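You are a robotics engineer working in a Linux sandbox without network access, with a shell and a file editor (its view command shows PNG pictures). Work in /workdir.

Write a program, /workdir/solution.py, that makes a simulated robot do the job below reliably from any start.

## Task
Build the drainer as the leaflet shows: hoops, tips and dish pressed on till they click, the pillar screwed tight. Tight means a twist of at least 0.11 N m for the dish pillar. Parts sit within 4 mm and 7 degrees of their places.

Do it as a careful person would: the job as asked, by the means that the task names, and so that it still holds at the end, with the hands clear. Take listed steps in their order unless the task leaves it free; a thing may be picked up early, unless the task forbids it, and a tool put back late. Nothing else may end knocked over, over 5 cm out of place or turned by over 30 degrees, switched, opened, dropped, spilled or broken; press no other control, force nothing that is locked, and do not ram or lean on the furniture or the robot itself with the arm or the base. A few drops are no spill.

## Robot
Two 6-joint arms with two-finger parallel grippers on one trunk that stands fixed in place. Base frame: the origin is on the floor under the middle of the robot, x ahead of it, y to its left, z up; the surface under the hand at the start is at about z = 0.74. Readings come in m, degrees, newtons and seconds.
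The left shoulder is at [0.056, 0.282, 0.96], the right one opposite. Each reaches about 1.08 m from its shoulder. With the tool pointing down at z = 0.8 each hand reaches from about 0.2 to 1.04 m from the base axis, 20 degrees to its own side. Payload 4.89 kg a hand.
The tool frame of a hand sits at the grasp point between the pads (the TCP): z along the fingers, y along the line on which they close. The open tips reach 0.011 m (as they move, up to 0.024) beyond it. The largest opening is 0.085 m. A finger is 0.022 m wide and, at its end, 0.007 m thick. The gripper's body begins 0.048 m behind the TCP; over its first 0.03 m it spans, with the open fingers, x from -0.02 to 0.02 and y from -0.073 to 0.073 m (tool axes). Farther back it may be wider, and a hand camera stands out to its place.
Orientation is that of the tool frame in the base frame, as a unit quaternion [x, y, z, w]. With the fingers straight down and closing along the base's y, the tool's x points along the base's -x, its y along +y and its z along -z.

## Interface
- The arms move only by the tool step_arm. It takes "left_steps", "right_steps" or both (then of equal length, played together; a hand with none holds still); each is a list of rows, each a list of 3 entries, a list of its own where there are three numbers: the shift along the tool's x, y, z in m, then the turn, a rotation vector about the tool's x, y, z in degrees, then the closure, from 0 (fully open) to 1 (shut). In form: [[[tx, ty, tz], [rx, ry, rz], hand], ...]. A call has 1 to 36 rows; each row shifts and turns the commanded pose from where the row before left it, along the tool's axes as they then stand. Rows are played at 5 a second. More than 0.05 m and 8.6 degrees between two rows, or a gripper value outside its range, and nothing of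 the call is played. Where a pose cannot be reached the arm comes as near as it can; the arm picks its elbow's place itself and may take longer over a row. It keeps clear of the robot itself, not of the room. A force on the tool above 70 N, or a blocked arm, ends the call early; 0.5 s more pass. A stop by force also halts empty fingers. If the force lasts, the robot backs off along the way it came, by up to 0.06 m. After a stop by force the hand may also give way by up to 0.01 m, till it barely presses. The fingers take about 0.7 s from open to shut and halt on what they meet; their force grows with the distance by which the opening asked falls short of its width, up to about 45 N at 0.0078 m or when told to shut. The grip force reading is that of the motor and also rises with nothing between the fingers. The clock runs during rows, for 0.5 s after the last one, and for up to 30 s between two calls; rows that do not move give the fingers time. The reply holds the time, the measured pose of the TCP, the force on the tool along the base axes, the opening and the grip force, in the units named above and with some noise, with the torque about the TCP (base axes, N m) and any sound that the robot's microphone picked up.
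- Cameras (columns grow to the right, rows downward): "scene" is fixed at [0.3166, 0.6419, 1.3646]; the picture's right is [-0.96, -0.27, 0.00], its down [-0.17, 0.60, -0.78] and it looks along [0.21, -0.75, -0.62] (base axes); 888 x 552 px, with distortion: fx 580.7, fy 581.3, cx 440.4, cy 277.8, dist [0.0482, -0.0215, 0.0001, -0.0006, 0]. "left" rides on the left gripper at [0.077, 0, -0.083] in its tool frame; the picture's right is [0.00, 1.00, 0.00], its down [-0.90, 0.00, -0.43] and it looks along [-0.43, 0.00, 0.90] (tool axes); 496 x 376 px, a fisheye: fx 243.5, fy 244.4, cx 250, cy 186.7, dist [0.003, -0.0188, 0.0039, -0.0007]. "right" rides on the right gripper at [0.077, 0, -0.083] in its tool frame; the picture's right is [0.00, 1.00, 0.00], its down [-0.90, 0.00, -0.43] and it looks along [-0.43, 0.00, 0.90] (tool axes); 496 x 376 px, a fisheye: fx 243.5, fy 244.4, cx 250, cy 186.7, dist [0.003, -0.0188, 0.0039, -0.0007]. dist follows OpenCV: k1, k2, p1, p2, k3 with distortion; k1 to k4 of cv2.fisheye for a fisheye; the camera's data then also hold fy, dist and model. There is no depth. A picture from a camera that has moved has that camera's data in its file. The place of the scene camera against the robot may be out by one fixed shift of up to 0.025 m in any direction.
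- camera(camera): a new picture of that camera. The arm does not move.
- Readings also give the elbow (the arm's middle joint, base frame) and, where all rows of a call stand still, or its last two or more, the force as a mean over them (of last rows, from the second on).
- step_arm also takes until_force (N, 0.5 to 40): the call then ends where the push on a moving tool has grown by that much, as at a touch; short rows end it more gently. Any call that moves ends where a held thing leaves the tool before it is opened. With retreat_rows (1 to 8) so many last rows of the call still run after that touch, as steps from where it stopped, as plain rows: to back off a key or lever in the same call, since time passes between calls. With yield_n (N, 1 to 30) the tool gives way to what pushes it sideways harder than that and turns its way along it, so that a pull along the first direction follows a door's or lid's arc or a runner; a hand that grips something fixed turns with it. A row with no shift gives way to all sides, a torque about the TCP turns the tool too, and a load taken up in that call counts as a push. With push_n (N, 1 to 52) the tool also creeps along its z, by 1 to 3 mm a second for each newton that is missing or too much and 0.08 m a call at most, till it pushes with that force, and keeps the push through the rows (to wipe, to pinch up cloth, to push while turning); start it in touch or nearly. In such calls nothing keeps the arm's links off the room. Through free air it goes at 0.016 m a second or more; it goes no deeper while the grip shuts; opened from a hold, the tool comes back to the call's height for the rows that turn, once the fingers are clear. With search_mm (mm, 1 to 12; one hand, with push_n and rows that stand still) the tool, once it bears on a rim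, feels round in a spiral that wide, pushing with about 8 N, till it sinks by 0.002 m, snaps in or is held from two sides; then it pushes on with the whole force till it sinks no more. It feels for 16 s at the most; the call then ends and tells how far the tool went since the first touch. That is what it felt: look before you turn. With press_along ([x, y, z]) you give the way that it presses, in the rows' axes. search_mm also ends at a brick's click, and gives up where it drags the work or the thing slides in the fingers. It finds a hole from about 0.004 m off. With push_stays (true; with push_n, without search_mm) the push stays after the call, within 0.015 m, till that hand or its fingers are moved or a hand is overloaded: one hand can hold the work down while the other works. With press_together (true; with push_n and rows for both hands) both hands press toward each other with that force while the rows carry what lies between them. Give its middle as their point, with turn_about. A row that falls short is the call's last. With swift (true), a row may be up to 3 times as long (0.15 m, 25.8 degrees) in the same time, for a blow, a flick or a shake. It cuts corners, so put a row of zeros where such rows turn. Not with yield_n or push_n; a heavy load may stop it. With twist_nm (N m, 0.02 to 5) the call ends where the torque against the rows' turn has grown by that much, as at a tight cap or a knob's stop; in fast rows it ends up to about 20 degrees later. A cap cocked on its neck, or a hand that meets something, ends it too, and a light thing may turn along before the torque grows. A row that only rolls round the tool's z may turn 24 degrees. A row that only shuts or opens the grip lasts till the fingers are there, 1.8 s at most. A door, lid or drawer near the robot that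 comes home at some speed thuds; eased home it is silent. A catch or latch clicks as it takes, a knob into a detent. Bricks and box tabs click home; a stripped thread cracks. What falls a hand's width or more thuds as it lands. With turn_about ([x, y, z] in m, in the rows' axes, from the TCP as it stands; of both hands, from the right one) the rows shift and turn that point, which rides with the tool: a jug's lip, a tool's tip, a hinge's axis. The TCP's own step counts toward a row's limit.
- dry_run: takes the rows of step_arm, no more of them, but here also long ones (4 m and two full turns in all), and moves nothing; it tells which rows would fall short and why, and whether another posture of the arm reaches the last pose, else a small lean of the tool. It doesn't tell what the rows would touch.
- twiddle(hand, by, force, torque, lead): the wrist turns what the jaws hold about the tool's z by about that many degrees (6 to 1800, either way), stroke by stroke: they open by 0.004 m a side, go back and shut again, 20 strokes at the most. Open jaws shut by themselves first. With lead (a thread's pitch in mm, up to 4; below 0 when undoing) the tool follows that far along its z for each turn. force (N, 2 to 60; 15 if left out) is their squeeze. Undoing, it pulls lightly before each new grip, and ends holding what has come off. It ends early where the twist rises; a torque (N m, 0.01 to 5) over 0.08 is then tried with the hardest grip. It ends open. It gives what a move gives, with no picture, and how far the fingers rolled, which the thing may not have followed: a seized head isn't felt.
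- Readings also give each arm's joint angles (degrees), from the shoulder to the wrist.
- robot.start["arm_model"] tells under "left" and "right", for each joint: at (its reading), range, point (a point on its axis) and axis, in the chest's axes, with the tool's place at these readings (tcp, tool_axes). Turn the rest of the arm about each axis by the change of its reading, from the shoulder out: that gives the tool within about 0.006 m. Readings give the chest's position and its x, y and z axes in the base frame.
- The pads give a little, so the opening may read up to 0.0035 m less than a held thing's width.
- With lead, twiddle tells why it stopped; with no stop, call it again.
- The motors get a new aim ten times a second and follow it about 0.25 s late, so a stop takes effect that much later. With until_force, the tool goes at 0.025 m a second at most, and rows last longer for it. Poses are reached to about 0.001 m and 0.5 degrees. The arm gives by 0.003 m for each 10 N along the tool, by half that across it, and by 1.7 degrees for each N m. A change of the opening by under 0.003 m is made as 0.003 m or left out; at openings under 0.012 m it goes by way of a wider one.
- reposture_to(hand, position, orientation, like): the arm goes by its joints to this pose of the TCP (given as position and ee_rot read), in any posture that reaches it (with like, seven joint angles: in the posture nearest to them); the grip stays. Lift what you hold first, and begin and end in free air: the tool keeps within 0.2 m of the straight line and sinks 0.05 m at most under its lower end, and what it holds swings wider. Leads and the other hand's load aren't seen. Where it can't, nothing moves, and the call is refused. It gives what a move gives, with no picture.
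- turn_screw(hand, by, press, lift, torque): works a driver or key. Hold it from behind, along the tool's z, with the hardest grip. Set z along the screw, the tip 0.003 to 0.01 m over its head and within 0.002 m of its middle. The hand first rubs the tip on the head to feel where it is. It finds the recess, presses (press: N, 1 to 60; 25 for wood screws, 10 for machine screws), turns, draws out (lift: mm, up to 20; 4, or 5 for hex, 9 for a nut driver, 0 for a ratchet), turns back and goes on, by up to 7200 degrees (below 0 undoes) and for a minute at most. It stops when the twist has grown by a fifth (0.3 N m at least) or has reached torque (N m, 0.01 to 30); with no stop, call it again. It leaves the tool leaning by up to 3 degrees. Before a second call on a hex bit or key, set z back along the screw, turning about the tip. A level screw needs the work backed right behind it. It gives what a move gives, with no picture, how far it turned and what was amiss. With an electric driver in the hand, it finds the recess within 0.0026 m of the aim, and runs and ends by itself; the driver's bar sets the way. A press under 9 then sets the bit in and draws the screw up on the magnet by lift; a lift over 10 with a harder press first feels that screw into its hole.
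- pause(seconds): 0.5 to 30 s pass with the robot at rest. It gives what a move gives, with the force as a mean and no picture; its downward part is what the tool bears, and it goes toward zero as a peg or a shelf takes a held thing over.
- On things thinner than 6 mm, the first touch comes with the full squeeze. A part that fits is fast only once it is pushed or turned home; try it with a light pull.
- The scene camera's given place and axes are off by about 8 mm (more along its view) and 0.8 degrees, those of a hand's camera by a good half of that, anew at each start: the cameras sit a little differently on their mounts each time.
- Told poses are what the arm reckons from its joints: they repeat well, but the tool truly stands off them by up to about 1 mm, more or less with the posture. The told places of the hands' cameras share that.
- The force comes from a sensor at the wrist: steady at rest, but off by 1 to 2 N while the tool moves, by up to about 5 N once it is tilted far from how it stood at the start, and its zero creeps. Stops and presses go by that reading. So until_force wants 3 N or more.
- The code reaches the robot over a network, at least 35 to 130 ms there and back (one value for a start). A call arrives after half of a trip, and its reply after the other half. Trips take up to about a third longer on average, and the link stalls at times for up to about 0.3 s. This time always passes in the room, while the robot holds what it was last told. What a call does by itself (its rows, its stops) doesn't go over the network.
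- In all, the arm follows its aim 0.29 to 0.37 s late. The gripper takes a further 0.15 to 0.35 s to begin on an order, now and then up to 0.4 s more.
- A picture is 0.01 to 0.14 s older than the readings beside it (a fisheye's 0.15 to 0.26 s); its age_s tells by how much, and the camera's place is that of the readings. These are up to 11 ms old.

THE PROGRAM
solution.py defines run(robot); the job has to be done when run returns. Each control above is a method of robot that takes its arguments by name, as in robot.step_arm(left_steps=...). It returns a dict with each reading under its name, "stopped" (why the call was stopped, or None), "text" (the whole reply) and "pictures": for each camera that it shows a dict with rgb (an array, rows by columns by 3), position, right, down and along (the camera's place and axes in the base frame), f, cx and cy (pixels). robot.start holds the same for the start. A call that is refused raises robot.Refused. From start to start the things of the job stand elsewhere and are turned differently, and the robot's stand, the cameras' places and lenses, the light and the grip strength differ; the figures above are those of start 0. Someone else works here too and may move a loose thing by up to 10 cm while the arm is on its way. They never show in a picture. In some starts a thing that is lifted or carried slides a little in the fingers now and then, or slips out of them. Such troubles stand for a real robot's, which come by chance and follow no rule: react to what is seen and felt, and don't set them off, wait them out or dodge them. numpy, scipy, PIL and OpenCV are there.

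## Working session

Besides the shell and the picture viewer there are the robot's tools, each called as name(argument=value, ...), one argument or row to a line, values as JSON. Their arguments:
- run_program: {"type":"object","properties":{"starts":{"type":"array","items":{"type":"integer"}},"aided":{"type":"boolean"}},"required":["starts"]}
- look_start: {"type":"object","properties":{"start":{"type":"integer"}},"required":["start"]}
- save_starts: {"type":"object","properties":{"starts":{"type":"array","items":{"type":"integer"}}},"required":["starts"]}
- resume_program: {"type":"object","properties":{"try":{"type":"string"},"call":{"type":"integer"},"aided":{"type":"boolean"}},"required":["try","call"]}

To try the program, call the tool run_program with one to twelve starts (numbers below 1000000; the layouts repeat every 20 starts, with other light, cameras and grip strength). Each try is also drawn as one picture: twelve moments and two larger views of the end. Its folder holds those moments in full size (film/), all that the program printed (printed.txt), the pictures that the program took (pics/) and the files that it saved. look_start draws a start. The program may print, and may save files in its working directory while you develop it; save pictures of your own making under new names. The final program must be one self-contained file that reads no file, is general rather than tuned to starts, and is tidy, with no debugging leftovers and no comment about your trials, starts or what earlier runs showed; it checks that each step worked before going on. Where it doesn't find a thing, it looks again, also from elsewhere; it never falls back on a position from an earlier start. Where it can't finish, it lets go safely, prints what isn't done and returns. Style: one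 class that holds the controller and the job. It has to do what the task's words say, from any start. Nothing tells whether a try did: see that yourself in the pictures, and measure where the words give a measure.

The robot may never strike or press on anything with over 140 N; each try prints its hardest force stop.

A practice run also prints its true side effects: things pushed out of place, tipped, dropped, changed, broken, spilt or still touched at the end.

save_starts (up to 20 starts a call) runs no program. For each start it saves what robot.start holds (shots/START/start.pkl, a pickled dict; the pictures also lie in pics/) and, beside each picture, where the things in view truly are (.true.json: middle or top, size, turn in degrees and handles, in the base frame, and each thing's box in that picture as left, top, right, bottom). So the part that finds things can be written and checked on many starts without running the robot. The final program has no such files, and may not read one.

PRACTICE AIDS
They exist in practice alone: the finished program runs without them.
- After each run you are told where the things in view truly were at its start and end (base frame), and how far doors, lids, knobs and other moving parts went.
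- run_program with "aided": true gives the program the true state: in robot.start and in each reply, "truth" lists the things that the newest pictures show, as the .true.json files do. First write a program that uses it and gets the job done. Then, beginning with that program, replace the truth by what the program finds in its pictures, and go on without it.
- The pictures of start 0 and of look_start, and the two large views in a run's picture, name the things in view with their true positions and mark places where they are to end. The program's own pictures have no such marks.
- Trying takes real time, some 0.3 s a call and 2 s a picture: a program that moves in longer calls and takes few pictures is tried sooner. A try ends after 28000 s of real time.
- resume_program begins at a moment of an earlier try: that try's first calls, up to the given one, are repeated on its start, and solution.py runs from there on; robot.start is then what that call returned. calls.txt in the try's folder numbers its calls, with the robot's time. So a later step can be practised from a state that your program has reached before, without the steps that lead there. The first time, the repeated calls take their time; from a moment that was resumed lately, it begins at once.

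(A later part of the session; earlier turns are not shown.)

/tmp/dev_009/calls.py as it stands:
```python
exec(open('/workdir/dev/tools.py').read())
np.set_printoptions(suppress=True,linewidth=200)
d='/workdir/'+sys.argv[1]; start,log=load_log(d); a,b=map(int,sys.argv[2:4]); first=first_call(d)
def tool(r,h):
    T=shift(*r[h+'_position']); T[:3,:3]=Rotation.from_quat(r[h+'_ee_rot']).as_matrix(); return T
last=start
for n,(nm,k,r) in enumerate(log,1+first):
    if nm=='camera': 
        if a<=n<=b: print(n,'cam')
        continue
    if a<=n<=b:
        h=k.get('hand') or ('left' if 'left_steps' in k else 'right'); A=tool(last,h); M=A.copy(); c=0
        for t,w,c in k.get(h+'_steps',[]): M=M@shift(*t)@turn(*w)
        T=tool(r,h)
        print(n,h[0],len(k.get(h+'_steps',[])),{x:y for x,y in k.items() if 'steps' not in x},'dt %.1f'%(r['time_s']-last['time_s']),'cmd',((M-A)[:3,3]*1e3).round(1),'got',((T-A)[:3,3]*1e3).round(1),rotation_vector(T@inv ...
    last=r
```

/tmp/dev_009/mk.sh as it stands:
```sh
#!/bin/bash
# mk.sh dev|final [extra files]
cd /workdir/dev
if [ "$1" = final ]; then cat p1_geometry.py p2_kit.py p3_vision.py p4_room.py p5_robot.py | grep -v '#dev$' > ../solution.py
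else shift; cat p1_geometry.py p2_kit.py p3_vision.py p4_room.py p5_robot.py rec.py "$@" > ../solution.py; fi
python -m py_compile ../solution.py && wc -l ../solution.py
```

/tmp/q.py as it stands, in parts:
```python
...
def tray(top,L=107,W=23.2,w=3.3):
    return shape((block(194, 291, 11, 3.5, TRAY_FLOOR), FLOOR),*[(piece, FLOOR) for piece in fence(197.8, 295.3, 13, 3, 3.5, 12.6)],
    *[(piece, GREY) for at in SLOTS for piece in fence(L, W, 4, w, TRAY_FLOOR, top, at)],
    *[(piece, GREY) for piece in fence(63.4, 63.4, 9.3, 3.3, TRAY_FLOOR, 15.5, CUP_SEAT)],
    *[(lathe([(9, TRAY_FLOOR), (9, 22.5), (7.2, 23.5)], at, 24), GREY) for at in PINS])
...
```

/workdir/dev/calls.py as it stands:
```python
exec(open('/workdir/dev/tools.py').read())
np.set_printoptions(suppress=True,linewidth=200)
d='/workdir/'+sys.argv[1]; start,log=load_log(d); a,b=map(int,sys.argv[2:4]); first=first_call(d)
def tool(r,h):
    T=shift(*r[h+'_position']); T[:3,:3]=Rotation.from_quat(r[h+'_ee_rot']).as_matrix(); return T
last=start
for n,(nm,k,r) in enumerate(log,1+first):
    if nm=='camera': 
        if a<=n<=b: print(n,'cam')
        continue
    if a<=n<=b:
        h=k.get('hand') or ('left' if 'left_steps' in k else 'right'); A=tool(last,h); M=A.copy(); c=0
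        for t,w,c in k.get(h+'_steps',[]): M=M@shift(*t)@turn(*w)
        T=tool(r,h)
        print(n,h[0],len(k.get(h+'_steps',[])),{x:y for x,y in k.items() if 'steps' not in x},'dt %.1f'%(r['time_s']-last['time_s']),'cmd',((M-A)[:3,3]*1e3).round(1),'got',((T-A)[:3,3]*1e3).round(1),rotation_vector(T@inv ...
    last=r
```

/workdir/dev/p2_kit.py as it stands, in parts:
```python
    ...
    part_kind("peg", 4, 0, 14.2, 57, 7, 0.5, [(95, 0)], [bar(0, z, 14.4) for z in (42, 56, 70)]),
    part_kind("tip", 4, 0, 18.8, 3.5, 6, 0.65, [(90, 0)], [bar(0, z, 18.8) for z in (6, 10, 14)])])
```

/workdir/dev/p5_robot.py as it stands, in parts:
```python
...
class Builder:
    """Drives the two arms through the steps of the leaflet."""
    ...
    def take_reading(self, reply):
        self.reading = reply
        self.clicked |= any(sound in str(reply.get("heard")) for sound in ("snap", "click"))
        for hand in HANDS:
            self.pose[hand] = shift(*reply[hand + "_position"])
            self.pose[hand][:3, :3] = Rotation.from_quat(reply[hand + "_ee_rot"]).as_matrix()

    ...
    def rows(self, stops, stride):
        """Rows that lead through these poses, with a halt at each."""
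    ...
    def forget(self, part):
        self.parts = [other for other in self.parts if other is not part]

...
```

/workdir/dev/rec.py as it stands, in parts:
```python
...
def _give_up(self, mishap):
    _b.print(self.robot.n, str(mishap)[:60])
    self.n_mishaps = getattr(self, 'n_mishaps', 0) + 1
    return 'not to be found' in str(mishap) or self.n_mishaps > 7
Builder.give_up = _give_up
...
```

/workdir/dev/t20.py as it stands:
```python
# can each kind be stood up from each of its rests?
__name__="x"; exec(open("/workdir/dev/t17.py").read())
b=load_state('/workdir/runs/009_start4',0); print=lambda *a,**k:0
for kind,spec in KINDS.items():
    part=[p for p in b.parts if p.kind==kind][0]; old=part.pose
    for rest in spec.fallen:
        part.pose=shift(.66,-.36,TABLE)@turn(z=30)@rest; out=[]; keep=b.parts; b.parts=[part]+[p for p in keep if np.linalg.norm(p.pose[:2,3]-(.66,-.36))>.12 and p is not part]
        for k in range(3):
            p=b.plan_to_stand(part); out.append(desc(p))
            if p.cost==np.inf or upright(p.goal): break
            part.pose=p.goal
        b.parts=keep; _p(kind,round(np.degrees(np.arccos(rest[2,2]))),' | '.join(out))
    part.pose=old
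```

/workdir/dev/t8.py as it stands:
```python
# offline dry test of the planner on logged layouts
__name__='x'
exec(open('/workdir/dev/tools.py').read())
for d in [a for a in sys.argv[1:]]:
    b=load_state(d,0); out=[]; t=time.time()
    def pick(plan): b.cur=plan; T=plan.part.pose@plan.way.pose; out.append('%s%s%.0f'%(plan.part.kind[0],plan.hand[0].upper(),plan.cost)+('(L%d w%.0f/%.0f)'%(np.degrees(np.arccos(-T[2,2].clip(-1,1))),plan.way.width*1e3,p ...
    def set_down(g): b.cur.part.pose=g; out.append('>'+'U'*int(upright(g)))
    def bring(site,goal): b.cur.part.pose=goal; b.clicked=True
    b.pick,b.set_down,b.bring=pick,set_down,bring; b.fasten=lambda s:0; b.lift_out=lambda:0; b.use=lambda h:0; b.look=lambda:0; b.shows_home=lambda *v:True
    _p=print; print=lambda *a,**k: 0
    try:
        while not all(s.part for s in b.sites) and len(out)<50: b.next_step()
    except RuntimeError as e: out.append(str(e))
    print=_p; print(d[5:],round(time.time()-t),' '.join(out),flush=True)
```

```bash
cd /workdir/dev; sed -i 's/\[bar(0, z, 18.8) for z in (6, 10, 14)\]/[bar(0, z, 18.8) for z in (10, 14, 18)]/' p2_kit.py; sed -i '/one_ring/d' p5_robot.py rec.py; sed -i 's/self.n_mishaps > 7/self.n_mishaps > getattr(Builder, "most", 7)/' rec.py
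cat > inj.py <<'EOF'


# test harness: lets go of hoops on the way, to practise the recovery; only the hoops are built
Builder.most = 12
_sites, _play, _bring = Builder.list_sites, Builder.play, Builder.bring
Builder.list_sites = lambda self: _sites(self)[:6]
def _bring2(self, site, goal):
    if not hasattr(self, 'rng'): self.rng, self.dropped = np.random.default_rng(int(abs(self.tray.pose[0, 3]) * 1e6)), set()
    k = [s is site for s in self.sites].index(True)
    self.inject = k not in self.dropped and len(self.dropped) < 4 and self.rng.random() < 0.7
    if self.inject: self.dropped.add(k)
    _bring(self, site, goal)
def _play2(self, rows, **options):
    if getattr(self, 'inject', False) and self.held:
        self.inject = False
        k = int(self.rng.uniform(2, len(rows) - 4)); rows = [list(r) for r in rows[:min(k + 4, 36)]]
        for r in rows[k:]: r[2] = 0.6
        self.take_reading(self.robot.step_arm(**{self.hand + '_steps': rows})); self.closure[self.hand] = 0.6
        held, self.held = self.held, None; self.forget(held.part)
        raise RuntimeError('test drop')
    return _play(self, rows, **options)
Builder.bring, Builder.play = _bring2, _play2
EOF
./mk.sh dev inj.py; cd ..; python dev/t20.py | tail -1; python dev/t8.py runs/008_start9
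```

```text
1725 ../solution.py
tip 90 r 5.3 U w19/31 L30>59 wc1.6
008_start9 11 hL1 hL8 hR8 hL8 hL8 hL14 cL0 dR9 pL2(L46 w29/41) >U pL0 dL0 pL0 pL1 pR1 pR1 tL6 tL6 tL7 tR9
```

run_program(
  starts=[40,41,42,43,44,45,46,47,48,49,50,55],
)

```text
start 40: the program ran to its end; ended at 297 s after 160 calls; force stops 0; side effects: none; picture: runs/010_start40/film.png
truly, at the start (base frame, m): cup peg middle [0.728, -0.031, 0.787], turned -39.0 degrees; cup peg middle [0.737, -0.169, 0.787], turned 123.0 degrees; cup peg middle [0.492, -0.301, 0.787], turned -118.0 degrees; cup peg middle [0.68, -0.309, 0.787], turned 179.0 degrees; chopstick cup middle [0.574, -0.277, 0.78], turned 158.0 degrees; cup divider middle [0.389, -0.334, 0.787], turned 103.0 degrees; plate hoop middle [0.431, 0.285, 0.776], turned -171.0 degrees; plate hoop middle [0.485, 0.243, 0.776], turned 166.0 degrees; plate hoop middle [0.542, 0.247, 0.776], turned -169.0 degrees; plate hoop middle [0.589, 0.236, 0.776], turned 179.0 degrees; plate hoop middle [0.727, 0.235, 0.776], turned -178.0 degrees; plate hoop middle [0.666, 0.242, 0.776], turned 166.0 degrees; peg tip middle [0.449, -0.008, 0.751], turned 112.0 degrees; peg tip middle [0.397, -0.074, 0.751], turned -69.0 degrees; peg tip middle [0.386, 0.205, 0.751], turned -23.0 degrees; peg tip middle [0.505, -0.229, 0.751], turned 145.0 degrees
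truly, at the end (base frame, m): cup peg middle [0.728, -0.031, 0.787], turned -39.0 degrees; cup peg middle [0.737, -0.169, 0.787], turned 123.0 degrees; cup peg middle [0.492, -0.301, 0.787], turned -118.0 degrees; cup peg middle [0.68, -0.309, 0.787], turned 179.0 degrees; chopstick cup middle [0.574, -0.277, 0.78], turned 158.0 degrees; cup divider middle [0.389, -0.334, 0.787], turned 103.0 degrees; plate hoop middle [0.431, 0.285, 0.776], turned -171.0 degrees; plate hoop middle [0.417, 0.027, 0.776], turned 119.0 degrees; plate hoop middle [0.542, 0.247, 0.776], turned -169.0 degrees; plate hoop middle [0.589, 0.236, 0.776], turned 179.0 degrees; plate hoop middle [0.727, 0.235, 0.776], turned -178.0 degrees; plate hoop middle [0.618, -0.063, 0.785], turned 90.0 degrees; peg tip middle [0.449, -0.008, 0.751], turned 112.0 degrees; peg tip middle [0.397, -0.074, 0.751], turned -69.0 degrees; peg tip middle [0.386, 0.205, 0.751], turned -23.0 degrees; peg tip middle [0.505, -0.229, 0.751], turned 145.0 degrees
73 test drop
101 test drop
127 the right arm falls short of its aim
130 the right arm falls short of its aim
133 the right arm falls short of its aim
136 the right arm falls short of its aim
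139 the right arm falls short of its aim
142 the right arm falls short of its aim
145 the right arm falls short of its aim
148 the right arm falls short of its aim
151 the right arm falls short of its aim
154 the right arm falls short of its aim
157 the right arm falls short of its aim

    ~~~~~~~~~^^^^^^^^^^^^^^^^^^^^^^^
  File "solution.py", line 1125, in move
    raise RuntimeError(f"the {self.hand} arm falls short of its aim")
RuntimeError: the right arm falls short of its aim

END h mishaps 13
real 850 s, cpu 44 s, calls 160, 278 MB

start 41: the program ran to its end; ended at 619 s after 260 calls; force stops 0; side effects: none; picture: runs/010_start41/film.png
truly, at the start (base frame, m): cup peg middle [0.781, -0.028, 0.787], turned -78.0 degrees; cup peg middle [0.499, -0.127, 0.787], turned 144.0 degrees; cup peg middle [0.625, -0.202, 0.787], turned -177.0 degrees; cup peg middle [0.499, -0.052, 0.787], turned 98.0 degrees; chopstick cup middle [0.652, -0.316, 0.78], turned 32.0 degrees; cup divider middle [0.828, -0.235, 0.787], turned -2.0 degrees; plate hoop middle [0.474, 0.305, 0.776], turned -158.0 degrees; plate hoop middle [0.538, 0.263, 0.776], turned -172.0 degrees; plate hoop middle [0.588, 0.277, 0.776], turned 171.0 degrees; plate hoop middle [0.628, 0.294, 0.776], turned -180.0 degrees; plate hoop middle [0.688, 0.254, 0.776], turned 155.0 degrees; plate hoop middle [0.756, 0.267, 0.776], turned -171.0 degrees; peg tip middle [0.684, 0.352, 0.751], turned -109.0 degrees; peg tip middle [0.498, 0.03, 0.751], turned -88.0 degrees; peg tip middle [0.412, -0.104, 0.751], turned 129.0 degrees; peg tip middle [0.472, 0.217, 0.751], turned 103.0 degrees
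truly, at the end (base frame, m): cup peg middle [0.781, -0.028, 0.787], turned -78.0 degrees; cup peg middle [0.499, -0.127, 0.787], turned 144.0 degrees; cup peg middle [0.625, -0.202, 0.787], turned -177.0 degrees; cup peg middle [0.499, -0.052, 0.787], turned 98.0 degrees; chopstick cup middle [0.652, -0.316, 0.78], turned 32.0 degrees; cup divider middle [0.828, -0.235, 0.787], turned -2.0 degrees; plate hoop middle [0.474, 0.305, 0.776], turned -158.0 degrees; plate hoop middle [0.538, 0.263, 0.776], turned -172.0 degrees; plate hoop middle [0.588, 0.277, 0.776], turned 171.0 degrees; plate hoop middle [0.628, 0.294, 0.776], turned -180.0 degrees; plate hoop middle [0.684, 0.014, 0.764], turned -71.0 degrees; plate hoop middle [0.756, 0.267, 0.776], turned -171.0 degrees; peg tip middle [0.684, 0.352, 0.751], turned -109.0 degrees; peg tip middle [0.498, 0.03, 0.751], turned -88.0 degrees; peg tip middle [0.412, -0.104, 0.751], turned 129.0 degrees; peg tip middle [0.472, 0.217, 0.751], turned 103.0 degrees
52 test drop
69 the fingers missed the hoop
86 the fingers missed the hoop
103 the fingers missed the hoop
120 the fingers missed the hoop
137 the fingers missed the hoop
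154 the fingers missed the hoop
171 the fingers missed the hoop
188 the fingers missed the hoop
205 the fingers missed the hoop
223 the fingers missed the hoop
241 the fingers missed the hoop
258 the fingers missed the hoop
END  mishaps 13
real 1680 s, cpu 115 s, calls 260, 279 MB

start 42: the program ran to its end; ended at 334 s after 179 calls; force stops 0; side effects: none; picture: runs/010_start42/film.png
truly, at the start (base frame, m): cup peg middle [0.528, -0.191, 0.787], turned -132.0 degrees; cup peg middle [0.873, -0.276, 0.787], turned -4.0 degrees; cup peg middle [0.534, -0.25, 0.787], turned 123.0 degrees; cup peg middle [0.463, -0.07, 0.787], turned 111.0 degrees; chopstick cup middle [0.683, -0.186, 0.78], turned -57.0 degrees; cup divider middle [0.566, -0.319, 0.787], turned -78.0 degrees; plate hoop middle [0.471, 0.325, 0.776], turned 176.0 degrees; plate hoop middle [0.512, 0.261, 0.776], turned -175.0 degrees; plate hoop middle [0.58, 0.312, 0.776], turned 155.0 degrees; plate hoop middle [0.642, 0.273, 0.776], turned 173.0 degrees; plate hoop middle [0.693, 0.25, 0.776], turned 167.0 degrees; plate hoop middle [0.824, 0.295, 0.776], turned 162.0 degrees; peg tip middle [0.47, -0.127, 0.751], turned 129.0 degrees; peg tip middle [0.486, 0.04, 0.751], turned -1.0 degrees; peg tip middle [0.497, 0.166, 0.751], turned -36.0 degrees; peg tip middle [0.497, 0.111, 0.751], turned 31.0 degrees
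truly, at the end (base frame, m): cup peg middle [0.528, -0.191, 0.787], turned -132.0 degrees; cup peg middle [0.873, -0.276, 0.787], turned -4.0 degrees; cup peg middle [0.534, -0.25, 0.787], turned 123.0 degrees; cup peg middle [0.463, -0.07, 0.787], turned 111.0 degrees; chopstick cup middle [0.683, -0.186, 0.78], turned -57.0 degrees; cup divider middle [0.566, -0.319, 0.787], turned -78.0 degrees; plate hoop middle [0.667, 0.152, 0.785], turned 90.0 degrees; plate hoop middle [0.667, 0.119, 0.785], turned -89.0 degrees; plate hoop middle [0.667, 0.02, 0.785], turned 90.0 degrees; plate hoop middle [0.667, 0.053, 0.785], turned 90.0 degrees; plate hoop middle [0.668, -0.013, 0.785], turned 90.0 degrees; plate hoop middle [0.667, 0.086, 0.785], turned 90.0 degrees; peg tip middle [0.47, -0.127, 0.751], turned 129.0 degrees; peg tip middle [0.486, 0.04, 0.751], turned -1.0 degrees; peg tip middle [0.497, 0.166, 0.751], turned -36.0 degrees; peg tip middle [0.497, 0.111, 0.751], turned 31.0 degrees
81 test drop
142 test drop
END hhhhhh mishaps 2
real 1084 s, cpu 38 s, calls 179, 278 MB

start 43: the program ran to its end; ended at 398 s after 216 calls; force stops 0; side effects: none; picture: runs/010_start43/film.png
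truly, at the start (base frame, m): cup peg middle [0.778, 0.129, 0.787], turned -159.0 degrees; cup peg middle [0.466, -0.288, 0.787], turned 71.0 degrees; cup peg middle [0.653, -0.259, 0.787], turned -118.0 degrees; cup peg middle [0.786, -0.06, 0.787], turned 25.0 degrees; chopstick cup middle [0.738, -0.227, 0.78], turned 36.0 degrees; cup divider middle [0.584, -0.201, 0.787], turned 62.0 degrees; plate hoop middle [0.486, 0.339, 0.776], turned -170.0 degrees; plate hoop middle [0.501, 0.212, 0.776], turned -178.0 degrees; plate hoop middle [0.583, 0.265, 0.776], turned -165.0 degrees; plate hoop middle [0.641, 0.295, 0.776], turned -175.0 degrees; plate hoop middle [0.681, 0.293, 0.776], turned 176.0 degrees; plate hoop middle [0.794, 0.247, 0.776], turned -177.0 degrees; peg tip middle [0.49, 0.136, 0.751], turned -90.0 degrees; peg tip middle [0.559, 0.356, 0.751], turned -60.0 degrees; peg tip middle [0.475, -0.218, 0.751], turned -100.0 degrees; peg tip middle [0.666, -0.17, 0.751], turned 100.0 degrees
truly, at the end (base frame, m): cup peg middle [0.778, 0.129, 0.787], turned -159.0 degrees; cup peg middle [0.466, -0.288, 0.787], turned 71.0 degrees; cup peg middle [0.653, -0.259, 0.787], turned -118.0 degrees; cup peg middle [0.786, -0.06, 0.787], turned 25.0 degrees; chopstick cup middle [0.738, -0.227, 0.78], turned 36.0 degrees; cup divider middle [0.584, -0.201, 0.787], turned 62.0 degrees; plate hoop middle [0.668, 0.054, 0.785], turned -90.0 degrees; plate hoop middle [0.668, 0.021, 0.785], turned -90.0 degrees; plate hoop middle [0.668, -0.012, 0.785], turned -90.0 degrees; plate hoop middle [0.668, 0.12, 0.785], turned -90.0 degrees; plate hoop middle [0.668, 0.153, 0.785], turned 90.0 degrees; plate hoop middle [0.668, 0.087, 0.785], turned -90.0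 degrees; peg tip middle [0.49, 0.136, 0.751], turned -90.0 degrees; peg tip middle [0.559, 0.356, 0.751], turned -60.0 degrees; peg tip middle [0.475, -0.218, 0.751], turned -100.0 degrees; peg tip middle [0.666, -0.17, 0.751], turned 100.0 degrees
53 test drop
86 test drop
132 test drop
180 test drop
END hhhhhh mishaps 4
real 1271 s, cpu 35 s, calls 216, 278 MB

start 44: the program ran to its end; ended at 719 s after 316 calls; force stops 0; side effects: none; picture: runs/010_start44/film.png
truly, at the start (base frame, m): cup peg middle [0.745, -0.357, 0.787], turned 77.0 degrees; cup peg middle [0.686, -0.326, 0.787], turned -5.0 degrees; cup peg middle [0.743, -0.257, 0.787], turned 7.0 degrees; cup peg middle [0.538, -0.365, 0.787], turned -52.0 degrees; chopstick cup middle [0.577, -0.281, 0.78], turned -57.0 degrees; cup divider middle [0.473, -0.372, 0.787], turned -116.0 degrees; plate hoop middle [0.463, 0.173, 0.776], turned -171.0 degrees; plate hoop middle [0.509, 0.126, 0.776], turned -179.0 degrees; plate hoop middle [0.592, 0.204, 0.776], turned -171.0 degrees; plate hoop middle [0.642, 0.189, 0.776], turned -176.0 degrees; plate hoop middle [0.688, 0.185, 0.776], turned -180.0 degrees; plate hoop middle [0.766, 0.223, 0.776], turned -158.0 degrees; peg tip middle [0.641, 0.106, 0.751], turned -121.0 degrees; peg tip middle [0.429, -0.132, 0.751], turned 48.0 degrees; peg tip middle [0.441, -0.07, 0.751], turned -81.0 degrees; peg tip middle [0.481, -0.304, 0.751], turned -134.0 degrees
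truly, at the end (base frame, m): cup peg middle [0.745, -0.357, 0.787], turned 77.0 degrees; cup peg middle [0.686, -0.326, 0.787], turned -5.0 degrees; cup peg middle [0.743, -0.257, 0.787], turned 7.0 degrees; cup peg middle [0.538, -0.365, 0.787], turned -52.0 degrees; chopstick cup middle [0.577, -0.281, 0.78], turned -57.0 degrees; cup divider middle [0.473, -0.372, 0.787], turned -116.0 degrees; plate hoop middle [0.667, -0.079, 0.785], turned -90.0 degrees; plate hoop middle [0.667, -0.046, 0.785], turned -90.0 degrees; plate hoop middle [0.592, 0.205, 0.776], turned -172.0 degrees; plate hoop middle [0.708, 0.131, 0.762], turned 167.0 degrees; plate hoop middle [0.738, 0.186, 0.747], turned 0.0 degrees; plate hoop middle [0.667, -0.112, 0.785], turned 90.0 degrees; peg tip middle [0.64, 0.103, 0.751], turned -125.0 degrees; peg tip middle [0.429, -0.132, 0.751], turned 48.0 degrees; peg tip middle [0.441, -0.07, 0.751], turned -81.0 degrees; peg tip middle [0.481, -0.304, 0.751], turned -134.0 degrees
67 test drop
116 test drop
133 the fingers missed the hoop
150 the fingers missed the hoop
170 the fingers missed the hoop
188 the fingers missed the hoop
205 the fingers missed the hoop
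223 the fingers missed the hoop
241 the fingers missed the hoop
260 the fingers missed the hoop
279 the fingers missed the hoop
297 the fingers missed the hoop
314 the fingers missed the hoop
END hhh mishaps 13
real 2078 s, cpu 137 s, calls 316, 278 MB

start 45: the program ran to its end; ended at 745 s after 299 calls; force stops 0; side effects: none; picture: runs/010_start45/film.png
truly, at the start (base frame, m): cup peg middle [0.421, -0.019, 0.787], turned 125.0 degrees; cup peg middle [0.741, -0.203, 0.787], turned -141.0 degrees; cup peg middle [0.744, 0.036, 0.787], turned 126.0 degrees; cup peg middle [0.667, -0.297, 0.787], turned 132.0 degrees; chopstick cup middle [0.556, -0.252, 0.78], turned -172.0 degrees; cup divider middle [0.469, -0.305, 0.787], turned 107.0 degrees; plate hoop middle [0.437, 0.189, 0.776], turned 177.0 degrees; plate hoop middle [0.493, 0.208, 0.776], turned -179.0 degrees; plate hoop middle [0.531, 0.255, 0.776], turned -174.0 degrees; plate hoop middle [0.587, 0.244, 0.776], turned 160.0 degrees; plate hoop middle [0.728, 0.245, 0.776], turned 179.0 degrees; plate hoop middle [0.653, 0.257, 0.776], turned -159.0 degrees; peg tip middle [0.407, 0.069, 0.751], turned -142.0 degrees; peg tip middle [0.454, -0.121, 0.751], turned -59.0 degrees; peg tip middle [0.456, 0.278, 0.751], turned 83.0 degrees; peg tip middle [0.366, -0.218, 0.751], turned -169.0 degrees
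truly, at the end (base frame, m): cup peg middle [0.421, -0.019, 0.787], turned 125.0 degrees; cup peg middle [0.741, -0.203, 0.787], turned -141.0 degrees; cup peg middle [0.744, 0.036, 0.787], turned 126.0 degrees; cup peg middle [0.667, -0.297, 0.787], turned 132.0 degrees; chopstick cup middle [0.556, -0.252, 0.78], turned -172.0 degrees; cup divider middle [0.469, -0.305, 0.787], turned 107.0 degrees; plate hoop middle [0.437, 0.189, 0.776], turned 177.0 degrees; plate hoop middle [0.493, 0.208, 0.776], turned -179.0 degrees; plate hoop middle [0.531, 0.255, 0.776], turned -174.0 degrees; plate hoop middle [0.628, 0.059, 0.764], turned -54.0 degrees; plate hoop middle [0.728, 0.245, 0.776], turned 179.0 degrees; plate hoop middle [0.653, 0.257, 0.776], turned -159.0 degrees; peg tip middle [0.407, 0.069, 0.751], turned -142.0 degrees; peg tip middle [0.454, -0.121, 0.751], turned -59.0 degrees; peg tip middle [0.456, 0.278, 0.751], turned 83.0 degrees; peg tip middle [0.366, -0.218, 0.751], turned -169.0 degrees
53 test drop
73 the fingers missed the hoop
94 the fingers missed the hoop
114 the fingers missed the hoop
135 the fingers missed the hoop
156 the fingers missed the hoop
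176 the fingers missed the hoop
196 the fingers missed the hoop
216 the fingers missed the hoop
236 the fingers missed the hoop
257 the fingers missed the hoop
277 the fingers missed the hoop
297 the fingers missed the hoop
END  mishaps 13
real 2069 s, cpu 110 s, calls 299, 278 MB

start 46: the program ran to its end; ended at 494 s after 256 calls; force stops 0; side effects: none; picture: runs/010_start46/film.png
truly, at the start (base frame, m): cup peg middle [0.709, -0.37, 0.787], turned 58.0 degrees; cup peg middle [0.552, -0.351, 0.787], turned -19.0 degrees; cup peg middle [0.801, -0.265, 0.787], turned 161.0 degrees; cup peg middle [0.81, -0.312, 0.787], turned 108.0 degrees; chopstick cup middle [0.578, -0.276, 0.78], turned -98.0 degrees; cup divider middle [0.458, -0.348, 0.787], turned -4.0 degrees; plate hoop middle [0.492, 0.202, 0.776], turned -175.0 degrees; plate hoop middle [0.54, 0.183, 0.776], turned 169.0 degrees; plate hoop middle [0.598, 0.197, 0.776], turned 180.0 degrees; plate hoop middle [0.643, 0.167, 0.776], turned 174.0 degrees; plate hoop middle [0.809, 0.068, 0.776], turned 161.0 degrees; plate hoop middle [0.746, 0.218, 0.776], turned 166.0 degrees; peg tip middle [0.511, 0.285, 0.751], turned 109.0 degrees; peg tip middle [0.436, -0.054, 0.751], turned 134.0 degrees; peg tip middle [0.687, -0.279, 0.751], turned -148.0 degrees; peg tip middle [0.619, -0.359, 0.751], turned 54.0 degrees
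truly, at the end (base frame, m): cup peg middle [0.709, -0.37, 0.787], turned 58.0 degrees; cup peg middle [0.552, -0.351, 0.787], turned -19.0 degrees; cup peg middle [0.801, -0.265, 0.787], turned 161.0 degrees; cup peg middle [0.81, -0.312, 0.787], turned 108.0 degrees; chopstick cup middle [0.578, -0.276, 0.78], turned -98.0 degrees; cup divider middle [0.458, -0.348, 0.787], turned -4.0 degrees; plate hoop middle [0.668, 0.052, 0.785], turned -90.0 degrees; plate hoop middle [0.668, 0.019, 0.785], turned 89.0 degrees; plate hoop middle [0.668, -0.014, 0.785], turned 90.0 degrees; plate hoop middle [0.668, -0.047, 0.785], turned 90.0 degrees; plate hoop middle [0.668, -0.08, 0.785], turned 90.0 degrees; plate hoop middle [0.668, -0.113, 0.785], turned 90.0 degrees; peg tip middle [0.511, 0.285, 0.751], turned 109.0 degrees; peg tip middle [0.436, -0.054, 0.751], turned 134.0 degrees; peg tip middle [0.687, -0.279, 0.751], turned -148.0 degrees; peg tip middle [0.619, -0.359, 0.751], turned 54.0 degrees
83 test drop
143 test drop
203 test drop
END hhhhhh mishaps 3
real 1439 s, cpu 48 s, calls 256, 279 MB

start 47: the program ran to its end; ended at 687 s after 284 calls; force stops 0; side effects: none; picture: runs/010_start47/film.png
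truly, at the start (base frame, m): cup peg middle [0.38, -0.215, 0.787], turned -106.0 degrees; cup peg middle [0.566, -0.393, 0.787], turned -117.0 degrees; cup peg middle [0.73, -0.199, 0.787], turned 5.0 degrees; cup peg middle [0.656, -0.443, 0.787], turned -104.0 degrees; chopstick cup middle [0.894, -0.345, 0.78], turned -151.0 degrees; cup divider middle [0.665, -0.357, 0.787], turned 45.0 degrees; plate hoop middle [0.44, 0.026, 0.776], turned 175.0 degrees; plate hoop middle [0.494, 0.132, 0.776], turned 180.0 degrees; plate hoop middle [0.536, 0.1, 0.776], turned -174.0 degrees; plate hoop middle [0.601, 0.12, 0.776], turned 178.0 degrees; plate hoop middle [0.638, 0.135, 0.776], turned -180.0 degrees; plate hoop middle [0.744, 0.148, 0.776], turned 178.0 degrees; peg tip middle [0.742, 0.044, 0.751], turned -133.0 degrees; peg tip middle [0.497, 0.271, 0.751], turned -104.0 degrees; peg tip middle [0.365, 0.111, 0.751], turned 21.0 degrees; peg tip middle [0.462, -0.454, 0.751], turned -129.0 degrees
truly, at the end (base frame, m): cup peg middle [0.38, -0.215, 0.787], turned -106.0 degrees; cup peg middle [0.566, -0.393, 0.787], turned -117.0 degrees; cup peg middle [0.73, -0.199, 0.787], turned 5.0 degrees; cup peg middle [0.656, -0.443, 0.787], turned -104.0 degrees; chopstick cup middle [0.894, -0.345, 0.78], turned -151.0 degrees; cup divider middle [0.665, -0.357, 0.787], turned 45.0 degrees; plate hoop middle [0.538, -0.116, 0.763], turned -112.0 degrees; plate hoop middle [0.494, 0.132, 0.776], turned 180.0 degrees; plate hoop middle [0.536, 0.1, 0.776], turned -174.0 degrees; plate hoop middle [0.601, 0.12, 0.776], turned 178.0 degrees; plate hoop middle [0.638, 0.135, 0.776], turned -180.0 degrees; plate hoop middle [0.744, 0.148, 0.776], turned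 178.0 degrees; peg tip middle [0.742, 0.044, 0.751], turned -133.0 degrees; peg tip middle [0.497, 0.271, 0.751], turned -104.0 degrees; peg tip middle [0.365, 0.111, 0.751], turned 21.0 degrees; peg tip middle [0.462, -0.454, 0.751], turned -129.0 degrees
53 test drop
73 the fingers missed the hoop
92 the fingers missed the hoop
112 the fingers missed the hoop
130 the fingers missed the hoop
149 the fingers missed the hoop
169 the fingers missed the hoop
188 the fingers missed the hoop
207 the fingers missed the hoop
225 the fingers missed the hoop
244 the fingers missed the hoop
263 the fingers missed the hoop
282 the fingers missed the hoop
END  mishaps 13
real 1957 s, cpu 108 s, calls 284, 278 MB

start 48: the program ran to its end; ended at 674 s after 303 calls; force stops 0; side effects: none; picture: runs/010_start48/film.png
truly, at the start (base frame, m): cup peg middle [0.734, -0.167, 0.787], turned 58.0 degrees; cup peg middle [0.758, -0.263, 0.787], turned 38.0 degrees; cup peg middle [0.579, -0.182, 0.787], turned 157.0 degrees; cup peg middle [0.744, 0.031, 0.787], turned -139.0 degrees; chopstick cup middle [0.652, -0.241, 0.78], turned -131.0 degrees; cup divider middle [0.411, 0.004, 0.787], turned 155.0 degrees; plate hoop middle [0.442, 0.195, 0.776], turned 179.0 degrees; plate hoop middle [0.481, 0.332, 0.776], turned 168.0 degrees; plate hoop middle [0.54, 0.248, 0.776], turned 172.0 degrees; plate hoop middle [0.596, 0.263, 0.776], turned 174.0 degrees; plate hoop middle [0.641, 0.32, 0.776], turned -178.0 degrees; plate hoop middle [0.739, 0.231, 0.776], turned 158.0 degrees; peg tip middle [0.428, 0.089, 0.751], turned -151.0 degrees; peg tip middle [0.401, 0.4, 0.751], turned 97.0 degrees; peg tip middle [0.398, -0.161, 0.751], turned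 -163.0 degrees; peg tip middle [0.436, -0.117, 0.751], turned -22.0 degrees
truly, at the end (base frame, m): cup peg middle [0.734, -0.167, 0.787], turned 58.0 degrees; cup peg middle [0.758, -0.263, 0.787], turned 38.0 degrees; cup peg middle [0.579, -0.182, 0.787], turned 157.0 degrees; cup peg middle [0.744, 0.031, 0.787], turned -139.0 degrees; chopstick cup middle [0.652, -0.241, 0.78], turned -131.0 degrees; cup divider middle [0.411, 0.004, 0.787], turned 155.0 degrees; plate hoop middle [0.534, 0.16, 0.762], turned 23.0 degrees; plate hoop middle [0.481, 0.332, 0.776], turned 168.0 degrees; plate hoop middle [0.618, -0.013, 0.785], turned 90.0 degrees; plate hoop middle [0.618, 0.02, 0.785], turned 90.0 degrees; plate hoop middle [0.641, 0.32, 0.776], turned -178.0 degrees; plate hoop middle [0.739, 0.231, 0.776], turned 158.0 degrees; peg tip middle [0.428, 0.089, 0.751], turned -151.0 degrees; peg tip middle [0.401, 0.4, 0.751], turned 97.0 degrees; peg tip middle [0.398, -0.161, 0.751], turned -163.0 degrees; peg tip middle [0.436, -0.117, 0.751], turned -22.0 degrees
51 test drop
84 test drop
132 test drop
146 the right arm falls short of its aim
166 the fingers missed the hoop
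180 the right arm falls short of its aim
199 the fingers missed the hoop
213 the right arm falls short of its aim
233 the fingers missed the hoop
247 the right arm falls short of its aim
267 the fingers missed the hoop
281 the right arm falls short of its aim
301 the fingers missed the hoop
END hh mishaps 13
real 1817 s, cpu 76 s, calls 303, 278 MB

start 49: the program ran to its end; ended at 667 s after 304 calls; force stops 0; side effects: none; picture: runs/010_start49/film.png
truly, at the start (base frame, m): cup peg middle [0.714, -0.246, 0.787], turned -133.0 degrees; cup peg middle [0.706, -0.304, 0.787], turned 133.0 degrees; cup peg middle [0.575, -0.223, 0.787], turned -105.0 degrees; cup peg middle [0.51, -0.206, 0.787], turned -6.0 degrees; chopstick cup middle [0.425, -0.162, 0.78], turned 30.0 degrees; cup divider middle [0.644, -0.239, 0.787], turned 75.0 degrees; plate hoop middle [0.432, 0.28, 0.776], turned -159.0 degrees; plate hoop middle [0.425, 0.159, 0.776], turned 163.0 degrees; plate hoop middle [0.531, 0.266, 0.776], turned -158.0 degrees; plate hoop middle [0.6, 0.228, 0.776], turned -175.0 degrees; plate hoop middle [0.648, 0.243, 0.776], turned 177.0 degrees; plate hoop middle [0.78, 0.238, 0.776], turned 179.0 degrees; peg tip middle [0.697, 0.28, 0.751], turned 20.0 degrees; peg tip middle [0.76, 0.144, 0.751], turned 178.0 degrees; peg tip middle [0.36, -0.068, 0.751], turned 147.0 degrees; peg tip middle [0.375, -0.016, 0.751], turned 17.0 degrees
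truly, at the end (base frame, m): cup peg middle [0.714, -0.246, 0.787], turned -133.0 degrees; cup peg middle [0.706, -0.304, 0.787], turned 133.0 degrees; cup peg middle [0.575, -0.223, 0.787], turned -105.0 degrees; cup peg middle [0.51, -0.206, 0.787], turned -6.0 degrees; chopstick cup middle [0.425, -0.162, 0.78], turned 30.0 degrees; cup divider middle [0.644, -0.239, 0.787], turned 75.0 degrees; plate hoop middle [0.432, 0.28, 0.776], turned -159.0 degrees; plate hoop middle [0.618, -0.063, 0.785], turned 90.0 degrees; plate hoop middle [0.618, -0.03, 0.785], turned -90.0 degrees; plate hoop middle [0.6, 0.228, 0.776], turned -175.0 degrees; plate hoop middle [0.648, 0.243, 0.776], turned 177.0 degrees; plate hoop middle [0.618, 0.031, 0.76], turned 90.0 degrees; peg tip middle [0.697, 0.28, 0.751], turned 20.0 degrees; peg tip middle [0.76, 0.144, 0.751], turned 178.0 degrees; peg tip middle [0.36, -0.068, 0.751], turned 147.0 degrees; peg tip middle [0.375, -0.016, 0.751], turned 17.0 degrees
52 test drop
85 test drop
131 test drop
148 the fingers missed the hoop
165 the fingers missed the hoop
183 the fingers missed the hoop
200 the fingers missed the hoop
217 the fingers missed the hoop
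234 the fingers missed the hoop
251 the fingers missed the hoop
268 the fingers missed the hoop
285 the fingers missed the hoop
302 the fingers missed the hoop
END hh mishaps 13
real 1922 s, cpu 94 s, calls 304, 279 MB

start 50: the program ran to its end; ended at 683 s after 332 calls; force stops 0; side effects: none; picture: runs/010_start50/film.png
truly, at the start (base frame, m): cup peg middle [0.479, -0.322, 0.787], turned 13.0 degrees; cup peg middle [0.681, -0.292, 0.787], turned 11.0 degrees; cup peg middle [0.833, 0.079, 0.787], turned 36.0 degrees; cup peg middle [0.509, -0.261, 0.787], turned -14.0 degrees; chopstick cup middle [0.754, -0.273, 0.78], turned 107.0 degrees; cup divider middle [0.639, -0.223, 0.787], turned 46.0 degrees; plate hoop middle [0.495, 0.128, 0.776], turned 150.0 degrees; plate hoop middle [0.574, 0.211, 0.776], turned 177.0 degrees; plate hoop middle [0.635, 0.283, 0.776], turned 160.0 degrees; plate hoop middle [0.696, 0.235, 0.776], turned -179.0 degrees; plate hoop middle [0.747, 0.227, 0.776], turned -177.0 degrees; plate hoop middle [0.794, 0.201, 0.776], turned 169.0 degrees; peg tip middle [0.514, 0.339, 0.751], turned -20.0 degrees; peg tip middle [0.477, -0.04, 0.751], turned -154.0 degrees; peg tip middle [0.558, 0.126, 0.751], turned -59.0 degrees; peg tip middle [0.547, -0.042, 0.751], turned -5.0 degrees
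truly, at the end (base frame, m): cup peg middle [0.479, -0.322, 0.787], turned 13.0 degrees; cup peg middle [0.681, -0.292, 0.787], turned 11.0 degrees; cup peg middle [0.833, 0.079, 0.787], turned 36.0 degrees; cup peg middle [0.509, -0.261, 0.787], turned -14.0 degrees; chopstick cup middle [0.754, -0.273, 0.78], turned 107.0 degrees; cup divider middle [0.639, -0.223, 0.787], turned 46.0 degrees; plate hoop middle [0.717, -0.064, 0.785], turned 91.0 degrees; plate hoop middle [0.715, 0.068, 0.785], turned 91.0 degrees; plate hoop middle [0.715, 0.035, 0.785], turned -89.0 degrees; plate hoop middle [0.716, 0.002, 0.785], turned -89.0 degrees; plate hoop middle [0.716, -0.031, 0.785], turned 91.0 degrees; plate hoop middle [0.714, 0.101, 0.785], turned -89.0 degrees; peg tip middle [0.514, 0.339, 0.751], turned -20.0 degrees; peg tip middle [0.477, -0.04, 0.751], turned -154.0 degrees; peg tip middle [0.558, 0.126, 0.751], turned -59.0 degrees; peg tip middle [0.547, -0.042, 0.751], turned -5.0 degrees
52 test drop
98 test drop
131 the fingers missed the hoop
171 the fingers missed the hoop
247 test drop
279 test drop
END hhhhhh mishaps 6
real 2124 s, cpu 85 s, calls 332, 279 MB

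start 55: the program ran to its end; ended at 613 s after 277 calls; force stops 0; side effects: none; picture: runs/010_start55/film.png
truly, at the start (base frame, m): cup peg middle [0.779, -0.308, 0.787], turned -88.0 degrees; cup peg middle [0.796, -0.438, 0.787], turned 143.0 degrees; cup peg middle [0.653, -0.323, 0.787], turned 170.0 degrees; cup peg middle [0.932, -0.398, 0.787], turned 106.0 degrees; chopstick cup middle [0.616, -0.401, 0.78], turned -164.0 degrees; cup divider middle [0.499, -0.225, 0.787], turned 56.0 degrees; plate hoop middle [0.538, 0.157, 0.776], turned 176.0 degrees; plate hoop middle [0.587, 0.149, 0.776], turned 177.0 degrees; plate hoop middle [0.641, 0.172, 0.776], turned -168.0 degrees; plate hoop middle [0.698, 0.173, 0.776], turned -174.0 degrees; plate hoop middle [0.866, 0.008, 0.776], turned 166.0 degrees; plate hoop middle [0.812, 0.082, 0.776], turned -179.0 degrees; peg tip middle [0.474, 0.116, 0.751], turned -5.0 degrees; peg tip middle [0.513, 0.059, 0.751], turned -38.0 degrees; peg tip middle [0.72, -0.358, 0.751], turned -109.0 degrees; peg tip middle [0.527, -0.135, 0.751], turned 152.0 degrees
truly, at the end (base frame, m): cup peg middle [0.779, -0.308, 0.787], turned -88.0 degrees; cup peg middle [0.796, -0.438, 0.787], turned 143.0 degrees; cup peg middle [0.653, -0.323, 0.787], turned 170.0 degrees; cup peg middle [0.932, -0.398, 0.787], turned 106.0 degrees; chopstick cup middle [0.616, -0.401, 0.78], turned -164.0 degrees; cup divider middle [0.499, -0.225, 0.787], turned 56.0 degrees; plate hoop middle [0.718, -0.13, 0.785], turned 90.0 degrees; plate hoop middle [0.718, -0.163, 0.785], turned 90.0 degrees; plate hoop middle [0.717, -0.108, 0.786], turned -90.0 degrees; plate hoop middle [0.698, 0.173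, 0.776], turned -174.0 degrees; plate hoop middle [0.866, 0.008, 0.776], turned 166.0 degrees; plate hoop middle [0.812, 0.082, 0.776], turned -179.0 degrees; peg tip middle [0.474, 0.116, 0.751], turned -5.0 degrees; peg tip middle [0.513, 0.059, 0.751], turned -38.0 degrees; peg tip middle [0.72, -0.358, 0.751], turned -109.0 degrees; peg tip middle [0.527, -0.135, 0.751], turned 152.0 degrees
83 test drop
99 the fingers missed the hoop
115 the fingers missed the hoop
131 the fingers missed the hoop
147 the fingers missed the hoop
163 the fingers missed the hoop
179 the fingers missed the hoop
195 the fingers missed the hoop
211 the fingers missed the hoop
227 the fingers missed the hoop
243 the fingers missed the hoop
259 the fingers missed the hoop
275 the fingers missed the hoop
END hh mishaps 13
real 1861 s, cpu 133 s, calls 277, 277 MB
```

```bash
cd /workdir; for s in 41 44 45 47 48 49 50 55; do echo "--- $s"; grep -B7 -m2 "missed" runs/010_start$s/log.txt | grep -E "pick|opening|confirm hoop|part hoop|move off" | cut -c1-150| tail -5; done; echo; grep -h -A2 "^pick.* w 4 " runs/010_start*/log.txt | grep -E "held|opening" | sort | uniq -c | sort -rn | head -20 | cut -c1-120
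```

```text
--- 41
   opening 0.0
  part hoop [0.673 0.048 0.765] 0.83 tilt 92
pick hoop left [0.673 0.048 0.765] yaw -71 to 30 lean 58 57 w 4 16 10.0 cost 6.7 t 162.4
   confirm hoop 0.87 372 [-0.3 -1.3 -0.2]
   opening 0.0
--- 44
   opening 0.0
  part hoop [0.678 0.116 0.754] 0.82 tilt 79
pick hoop left [0.678 0.116 0.754] yaw -153 to -141 lean 49 30 w 4 16 10.0 cost 5.1 t 263.5
   confirm hoop 0.86 530 [-0.2  0.3 -0.2]
   opening 0.0
--- 45
   opening 0.0
  part hoop [0.608 0.088 0.764] 0.7 tilt 92
pick hoop right [0.608 0.088 0.764] yaw 126 to -60 lean 62 30 w 4 16 10.0 cost 5.7 t 186.1
   confirm hoop 0.92 413 [-1.2  1.3  0.6]
   opening 0.0
--- 47
   opening 0.0
  part hoop [ 0.523 -0.084  0.762] 0.79 tilt 91
pick hoop right [ 0.523 -0.084  0.762] yaw 115 to 118 lean 61 30 w 4 16 10.0 cost 5.3 t 177.6
   confirm hoop 0.88 386 [-1.2  1.9  0.2]
   opening 0.0
--- 48
   confirm hoop 0.94 963 [-0.2 -0.1  0. ]
   confirm hoop 0.8 1853 [-0.3  0.2  0.3]
pick hoop right [0.55  0.128 0.761] yaw -64 to -52 lean 60 30 w 4 16 10.0 cost 6.4 t 396.9
   confirm hoop 0.81 430 [ 1.8 -1.3  0.2]
   opening 0.0
--- 49
   opening 0.0
  part hoop [ 0.619 -0.004  0.757] 0.76 tilt 85
pick hoop left [ 0.619 -0.004  0.757] yaw -90 to -90 lean 55 30 w 4 16 10.0 cost 4.3 t 304.2
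   confirm hoop 0.86 370 [-0.2  1.5 -0.1]
   opening 0.0
--- 50
   confirm hoop 0.56 201 [-0.9 -2.1 -0.1]
   opening 0.0
pick hoop left [0.752 0.23  0.749] yaw 0 to -90 lean 27 12 w 4 16 3.5 cost 5.6 t 355.5
   confirm hoop 0.6 359 [4.  1.5 0.3]
   opening 0.0
--- 55
   opening 0.0
  part hoop [ 0.718 -0.094  0.752] 0.7 tilt 21
pick hoop right [ 0.718 -0.094  0.752] yaw 88 to 88 lean 9 30 w 4 16 10.0 cost 2.8 t 211.8
   confirm hoop 0.75 523 [-0.3  0.3 -0. ]
   opening 0.0

     76    opening 0.0
      1    held 0.91 305 [-0.2  0.1 -0.4 -0.  -0.2  0.6] 0.004 [-0.3  0.1 -0.9]
      1    held 0.84 261 [ 0.3 -0.2  0.1 -0.1 -0.1  0.3] 0.004 [-1.2  0.1  0.2]
      1    held 0.82 374 [-0.7 -0.2  0.6 -0.1 -0.3 -0.7] 0.004 [ 0.1  0.3 -0.5]
      1    held 0.81 372 [-0.  -1.9 -0.5  0.1 -0.2  0. ] 0.004 [-0.1 -1.   0.7]
      1    held 0.78 311 [-0.6 -0.1  0.   0.1 -0.1 -0. ] 0.004 [-0.2  0.6 -0.9]
      1    held 0.77 379 [ 0.4 -0.3 -0.3  0.2 -0.1  0.2] 0.0039 [ 0.9 -0.5 -0.4]
      1    held 0.77 200 [-0.1  0.1 -0.4 -0.   0.   0.5] 0.0039 [ 0.3  0.1 -0.1]
      1    held 0.76 317 [-0.5  0.3  0.3 -0.1 -0.1 -0.2] 0.0041 [ 0.2 -1.  -0.8]
      1    held 0.67 317 [ 1.4  1.7  0.4 -0.1  0.1 -0.3] 0.0041 [ 0.3 -1.  -0.1]
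      1    held 0.63 321 [-0.6  0.5  0.3 -0.  -0.1 -1.1] 0.004 [2.7 0.3 0.6]
      1    held 0.56 259 [-0.1  0.3  0.1 -0.1 -0.   0.3] 0.0041 [ 1.1 -0.9 -0.9]
      1    held 0.52 257 [ 0.5  0.8  0.4  0.1  0.  -0.4] 0.0041 [-0.7 -0.  -0.2]
      1    held 0.38 164 [-0.6  0.   0.   0.   0.  -0.4] 0.0041 [ 0.1 -1.6 -2.3]
      1    held 0.22 262 [-3.9  0.2 -0.5 -0.  -0.   0. ] 0.004 [1.5 0.1 3.1]
```

```bash
cd /workdir; python dev/calls.py runs/010_start41 63 70 | cut -c1-220; python dev/calls.py runs/010_start40 113 131 | cut -c1-200; grep -A22 "checkpoint 101" runs/010_start40/log.txt | cut -c1-160 | grep -v -e confirm -e tumbled
```

```text
63 cam
64 l 17 {} dt 18.8 cmd [-113.8  164.2  -38.1] got [-114.1  164.4  -38.1] [0.2 0.  0.2] F [0.1, -0.2, 2.8] T [0.23, 0.14, 0.03] w 15.6 0.1 
65 cam
66 l 3 {} dt 1.3 cmd [ 1.9 -9.7 -0.7] got [ 1.4 -9.5 -0.4] [-0.1 -0.2  0.2] F [0.0, 0.7, 3.0] T [0.17, 0.15, 0.0] w 15.6 0.1 
67 l 34 {'until_force': 6} dt 7.5 cmd [  46.9 -128.5  -88.1] got [  46.4 -127.9  -86.9] [ 0.1  0.2 -0.3] F [0.3, 0.9, 3.3] T [0.19, 0.18, -0.04] w 15.6 0.1 
68 l 1 {} dt 1.2 cmd [0. 0. 0.] got [-0.2  0.  -1.2] [ 0.  0. -0.] F [0.3, 0.3, 3.0] T [0.2, 0.18, -0.01] w 0.0 32.0 
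69 l 1 {} dt 1.4 cmd [0. 0. 0.] got [0. 0. 0.] [ 0.  0. -0.] F [0.5, 0.2, 3.0] T [0.21, 0.19, -0.03] w 16.0 0.1 
70 l 6 {} dt 1.9 cmd [-45.  127.6  87.6] got [-45.1 127.2  87.7] [ 0.  -0.1 -0.1] F [0.3, 0.3, 2.6] T [0.15, 0.15, -0.03] w 16.0 0.0 
113 l 24 {} dt 19.5 cmd [-257.   606.6  121.2] got [-256.6  607.9  118.1] [-0.2 -0.   0.1] F [0.7, 0.0, 0.2] T [0.01, 0.09, 0.0] w 85.1 0.1 
114 r 15 {} dt 3.8 cmd [ 156.3  513.9 -179.5] got [ 156.9  513.6 -180.7] [-0.1 -0.   0.1] F [-0.4, 0.4, 0.2] T [-0.08, -0.06, -0.04] w 15.6 0.1 
115 cam
116 r 3 {} dt 1.5 cmd [-0.5  1.9  1.3] got [-1.2  1.9  2.2] [ 0.3  0.3 -0. ] F [-0.9, 1.1, -0.4] T [-0.1, -0.12, -0.07] w 15.6 0.0 
117 r 22 {'until_force': 6} dt 5.2 cmd [ -4.   57.  -87.9] got [ -3.7  57.  -88.1] [-0.1  0.  -0.1] F [-1.0, 1.0, 0.3] T [-0.13, -0.17, -0.09] w 15.6 0.0 
118 r 1 {} dt 1.3 cmd [0. 0. 0.] got [0.  0.1 0.1] [-0.5 -0.4  0.1] F [-0.3, 1.5, 0.8] T [-0.26, -0.08, 0.0] w 3.9 33.7 
119 cam
120 r 10 {'until_force': 7} dt 2.9 cmd [-0.1 -0.  40. ] got [-0.2 -0.1 38.9] [ 0.1  0.1 -0.1] F [-1.0, 1.2, -0.6] T [-0.12, -0.13, -0.1] w 3.9 33.5 
121 r 20 {} dt 4.8 cmd [-179.2   33.2  -30. ] got [-179.3   32.8  -30.1] [ 0.2 -0.1 -0.1] F [2.3, -0.5, 1.0] T [0.18, 0.23, -0.2] w 3.9 33.5 
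122 cam
123 r 6 {'until_force': 3} dt 2.0 cmd [  0.1   0.4 -20.9] got [  0.3   0.6 -15.1] [ 0.1 -0.4 -0.2] F [2.5, -0.8, 2.0] T [0.19, 0.15, -0.12] w 3.9 34.1 6 (right hand): the force on the to
124 r 1 {} dt 1.3 cmd [0. 0. 0.] got [-0.1 -0.1  0. ] [0. 0. 0.] F [2.0, -1.2, 1.1] T [0.18, 0.16, -0.11] w 16.1 0.0 
125 r 6 {} dt 1.0 cmd [-59.5 105.   67.6] got [-11.8  20.   13.5] [0. 0. 0.] F [1.0, -1.0, 0.0] T [0.05, 0.03, -0.05] w 16.1 0.0 
126 r 5 {} dt 1.0 cmd [-47.7  85.   54.1] got [ 0.1  0.  -0.2] [0. 0. 0.] F [1.0, -1.3, 0.0] T [0.07, 0.04, -0.04] w 16.1 0.0 
127 r 5 {} dt 0.9 cmd [-47.8  85.   54.3] got [0. 0. 0.] [0. 0. 0.] F [1.0, -0.9, -0.2] T [0.03, 0.02, -0.05] w 16.1 0.0 
128 r 6 {} dt 1.0 cmd [-66.2 116.8  75.2] got [0. 0. 0.] [0. 0. 0.] F [1.0, -1.2, 0.3] T [0.09, 0.03, -0.04] w 16.1 0.1 
129 r 6 {} dt 1.0 cmd [-66.2 116.8  75.2] got [0. 0. 0.] [0. 0. 0.] F [1.1, -0.9, 0.3] T [0.07, 0.05, -0.06] w 16.1 0.2 
130 r 6 {} dt 0.9 cmd [-66.2 116.8  75.2] got [0. 0. 0.] [0. 0. 0.] F [0.9, -1.0, 0.2] T [0.07, 0.04, -0.04] w 16.1 0.1 
131 r 6 {} dt 1.0 cmd [-66.2 116.8  75.2] got [0. 0. 0.] [0. 0. 0.] F [1.1, -1.2, 0.2] T [0.09, 0.05, -0.05] w 16.1 0.0 
== checkpoint 101
search [ 0.617 -0.031] {'hoop': 1}
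   tray 0.67 16357 [-0.33 -0.43 -0.02  0.06 -0.03 -0.01]
  part hoop [0.586 0.035 0.764] 0.79 tilt 94
== checkpoint 112
   direct 23.4 aside 6.9 61.0
pick hoop right [0.586 0.035 0.764] yaw 95 to 119 lean 34 60 w 4 16 2.5 cost 23.4 t 220.1
   held 0.77 200 [-0.1  0.1 -0.4 -0.   0.   0.5] 0.0039 [ 0.3  0.1 -0.1]
   put [0.4 0.2 1. ]
      #125 step_arm {} 263.4 ['right hand out of reach, approached as far as the arm can: row 1 (row 1: the arm would mee']
   move off 111.48 0.0
      #126 step_arm {} 264.4 ['right hand out of reach, approached as far as the arm can: row 1 (row 1: the arm would mee']
   move off 111.62 0.0
      #127 step_arm {} 265.3 ['right hand out of reach, approached as far as the arm can: row 1 (row 1: the arm would mee']
```

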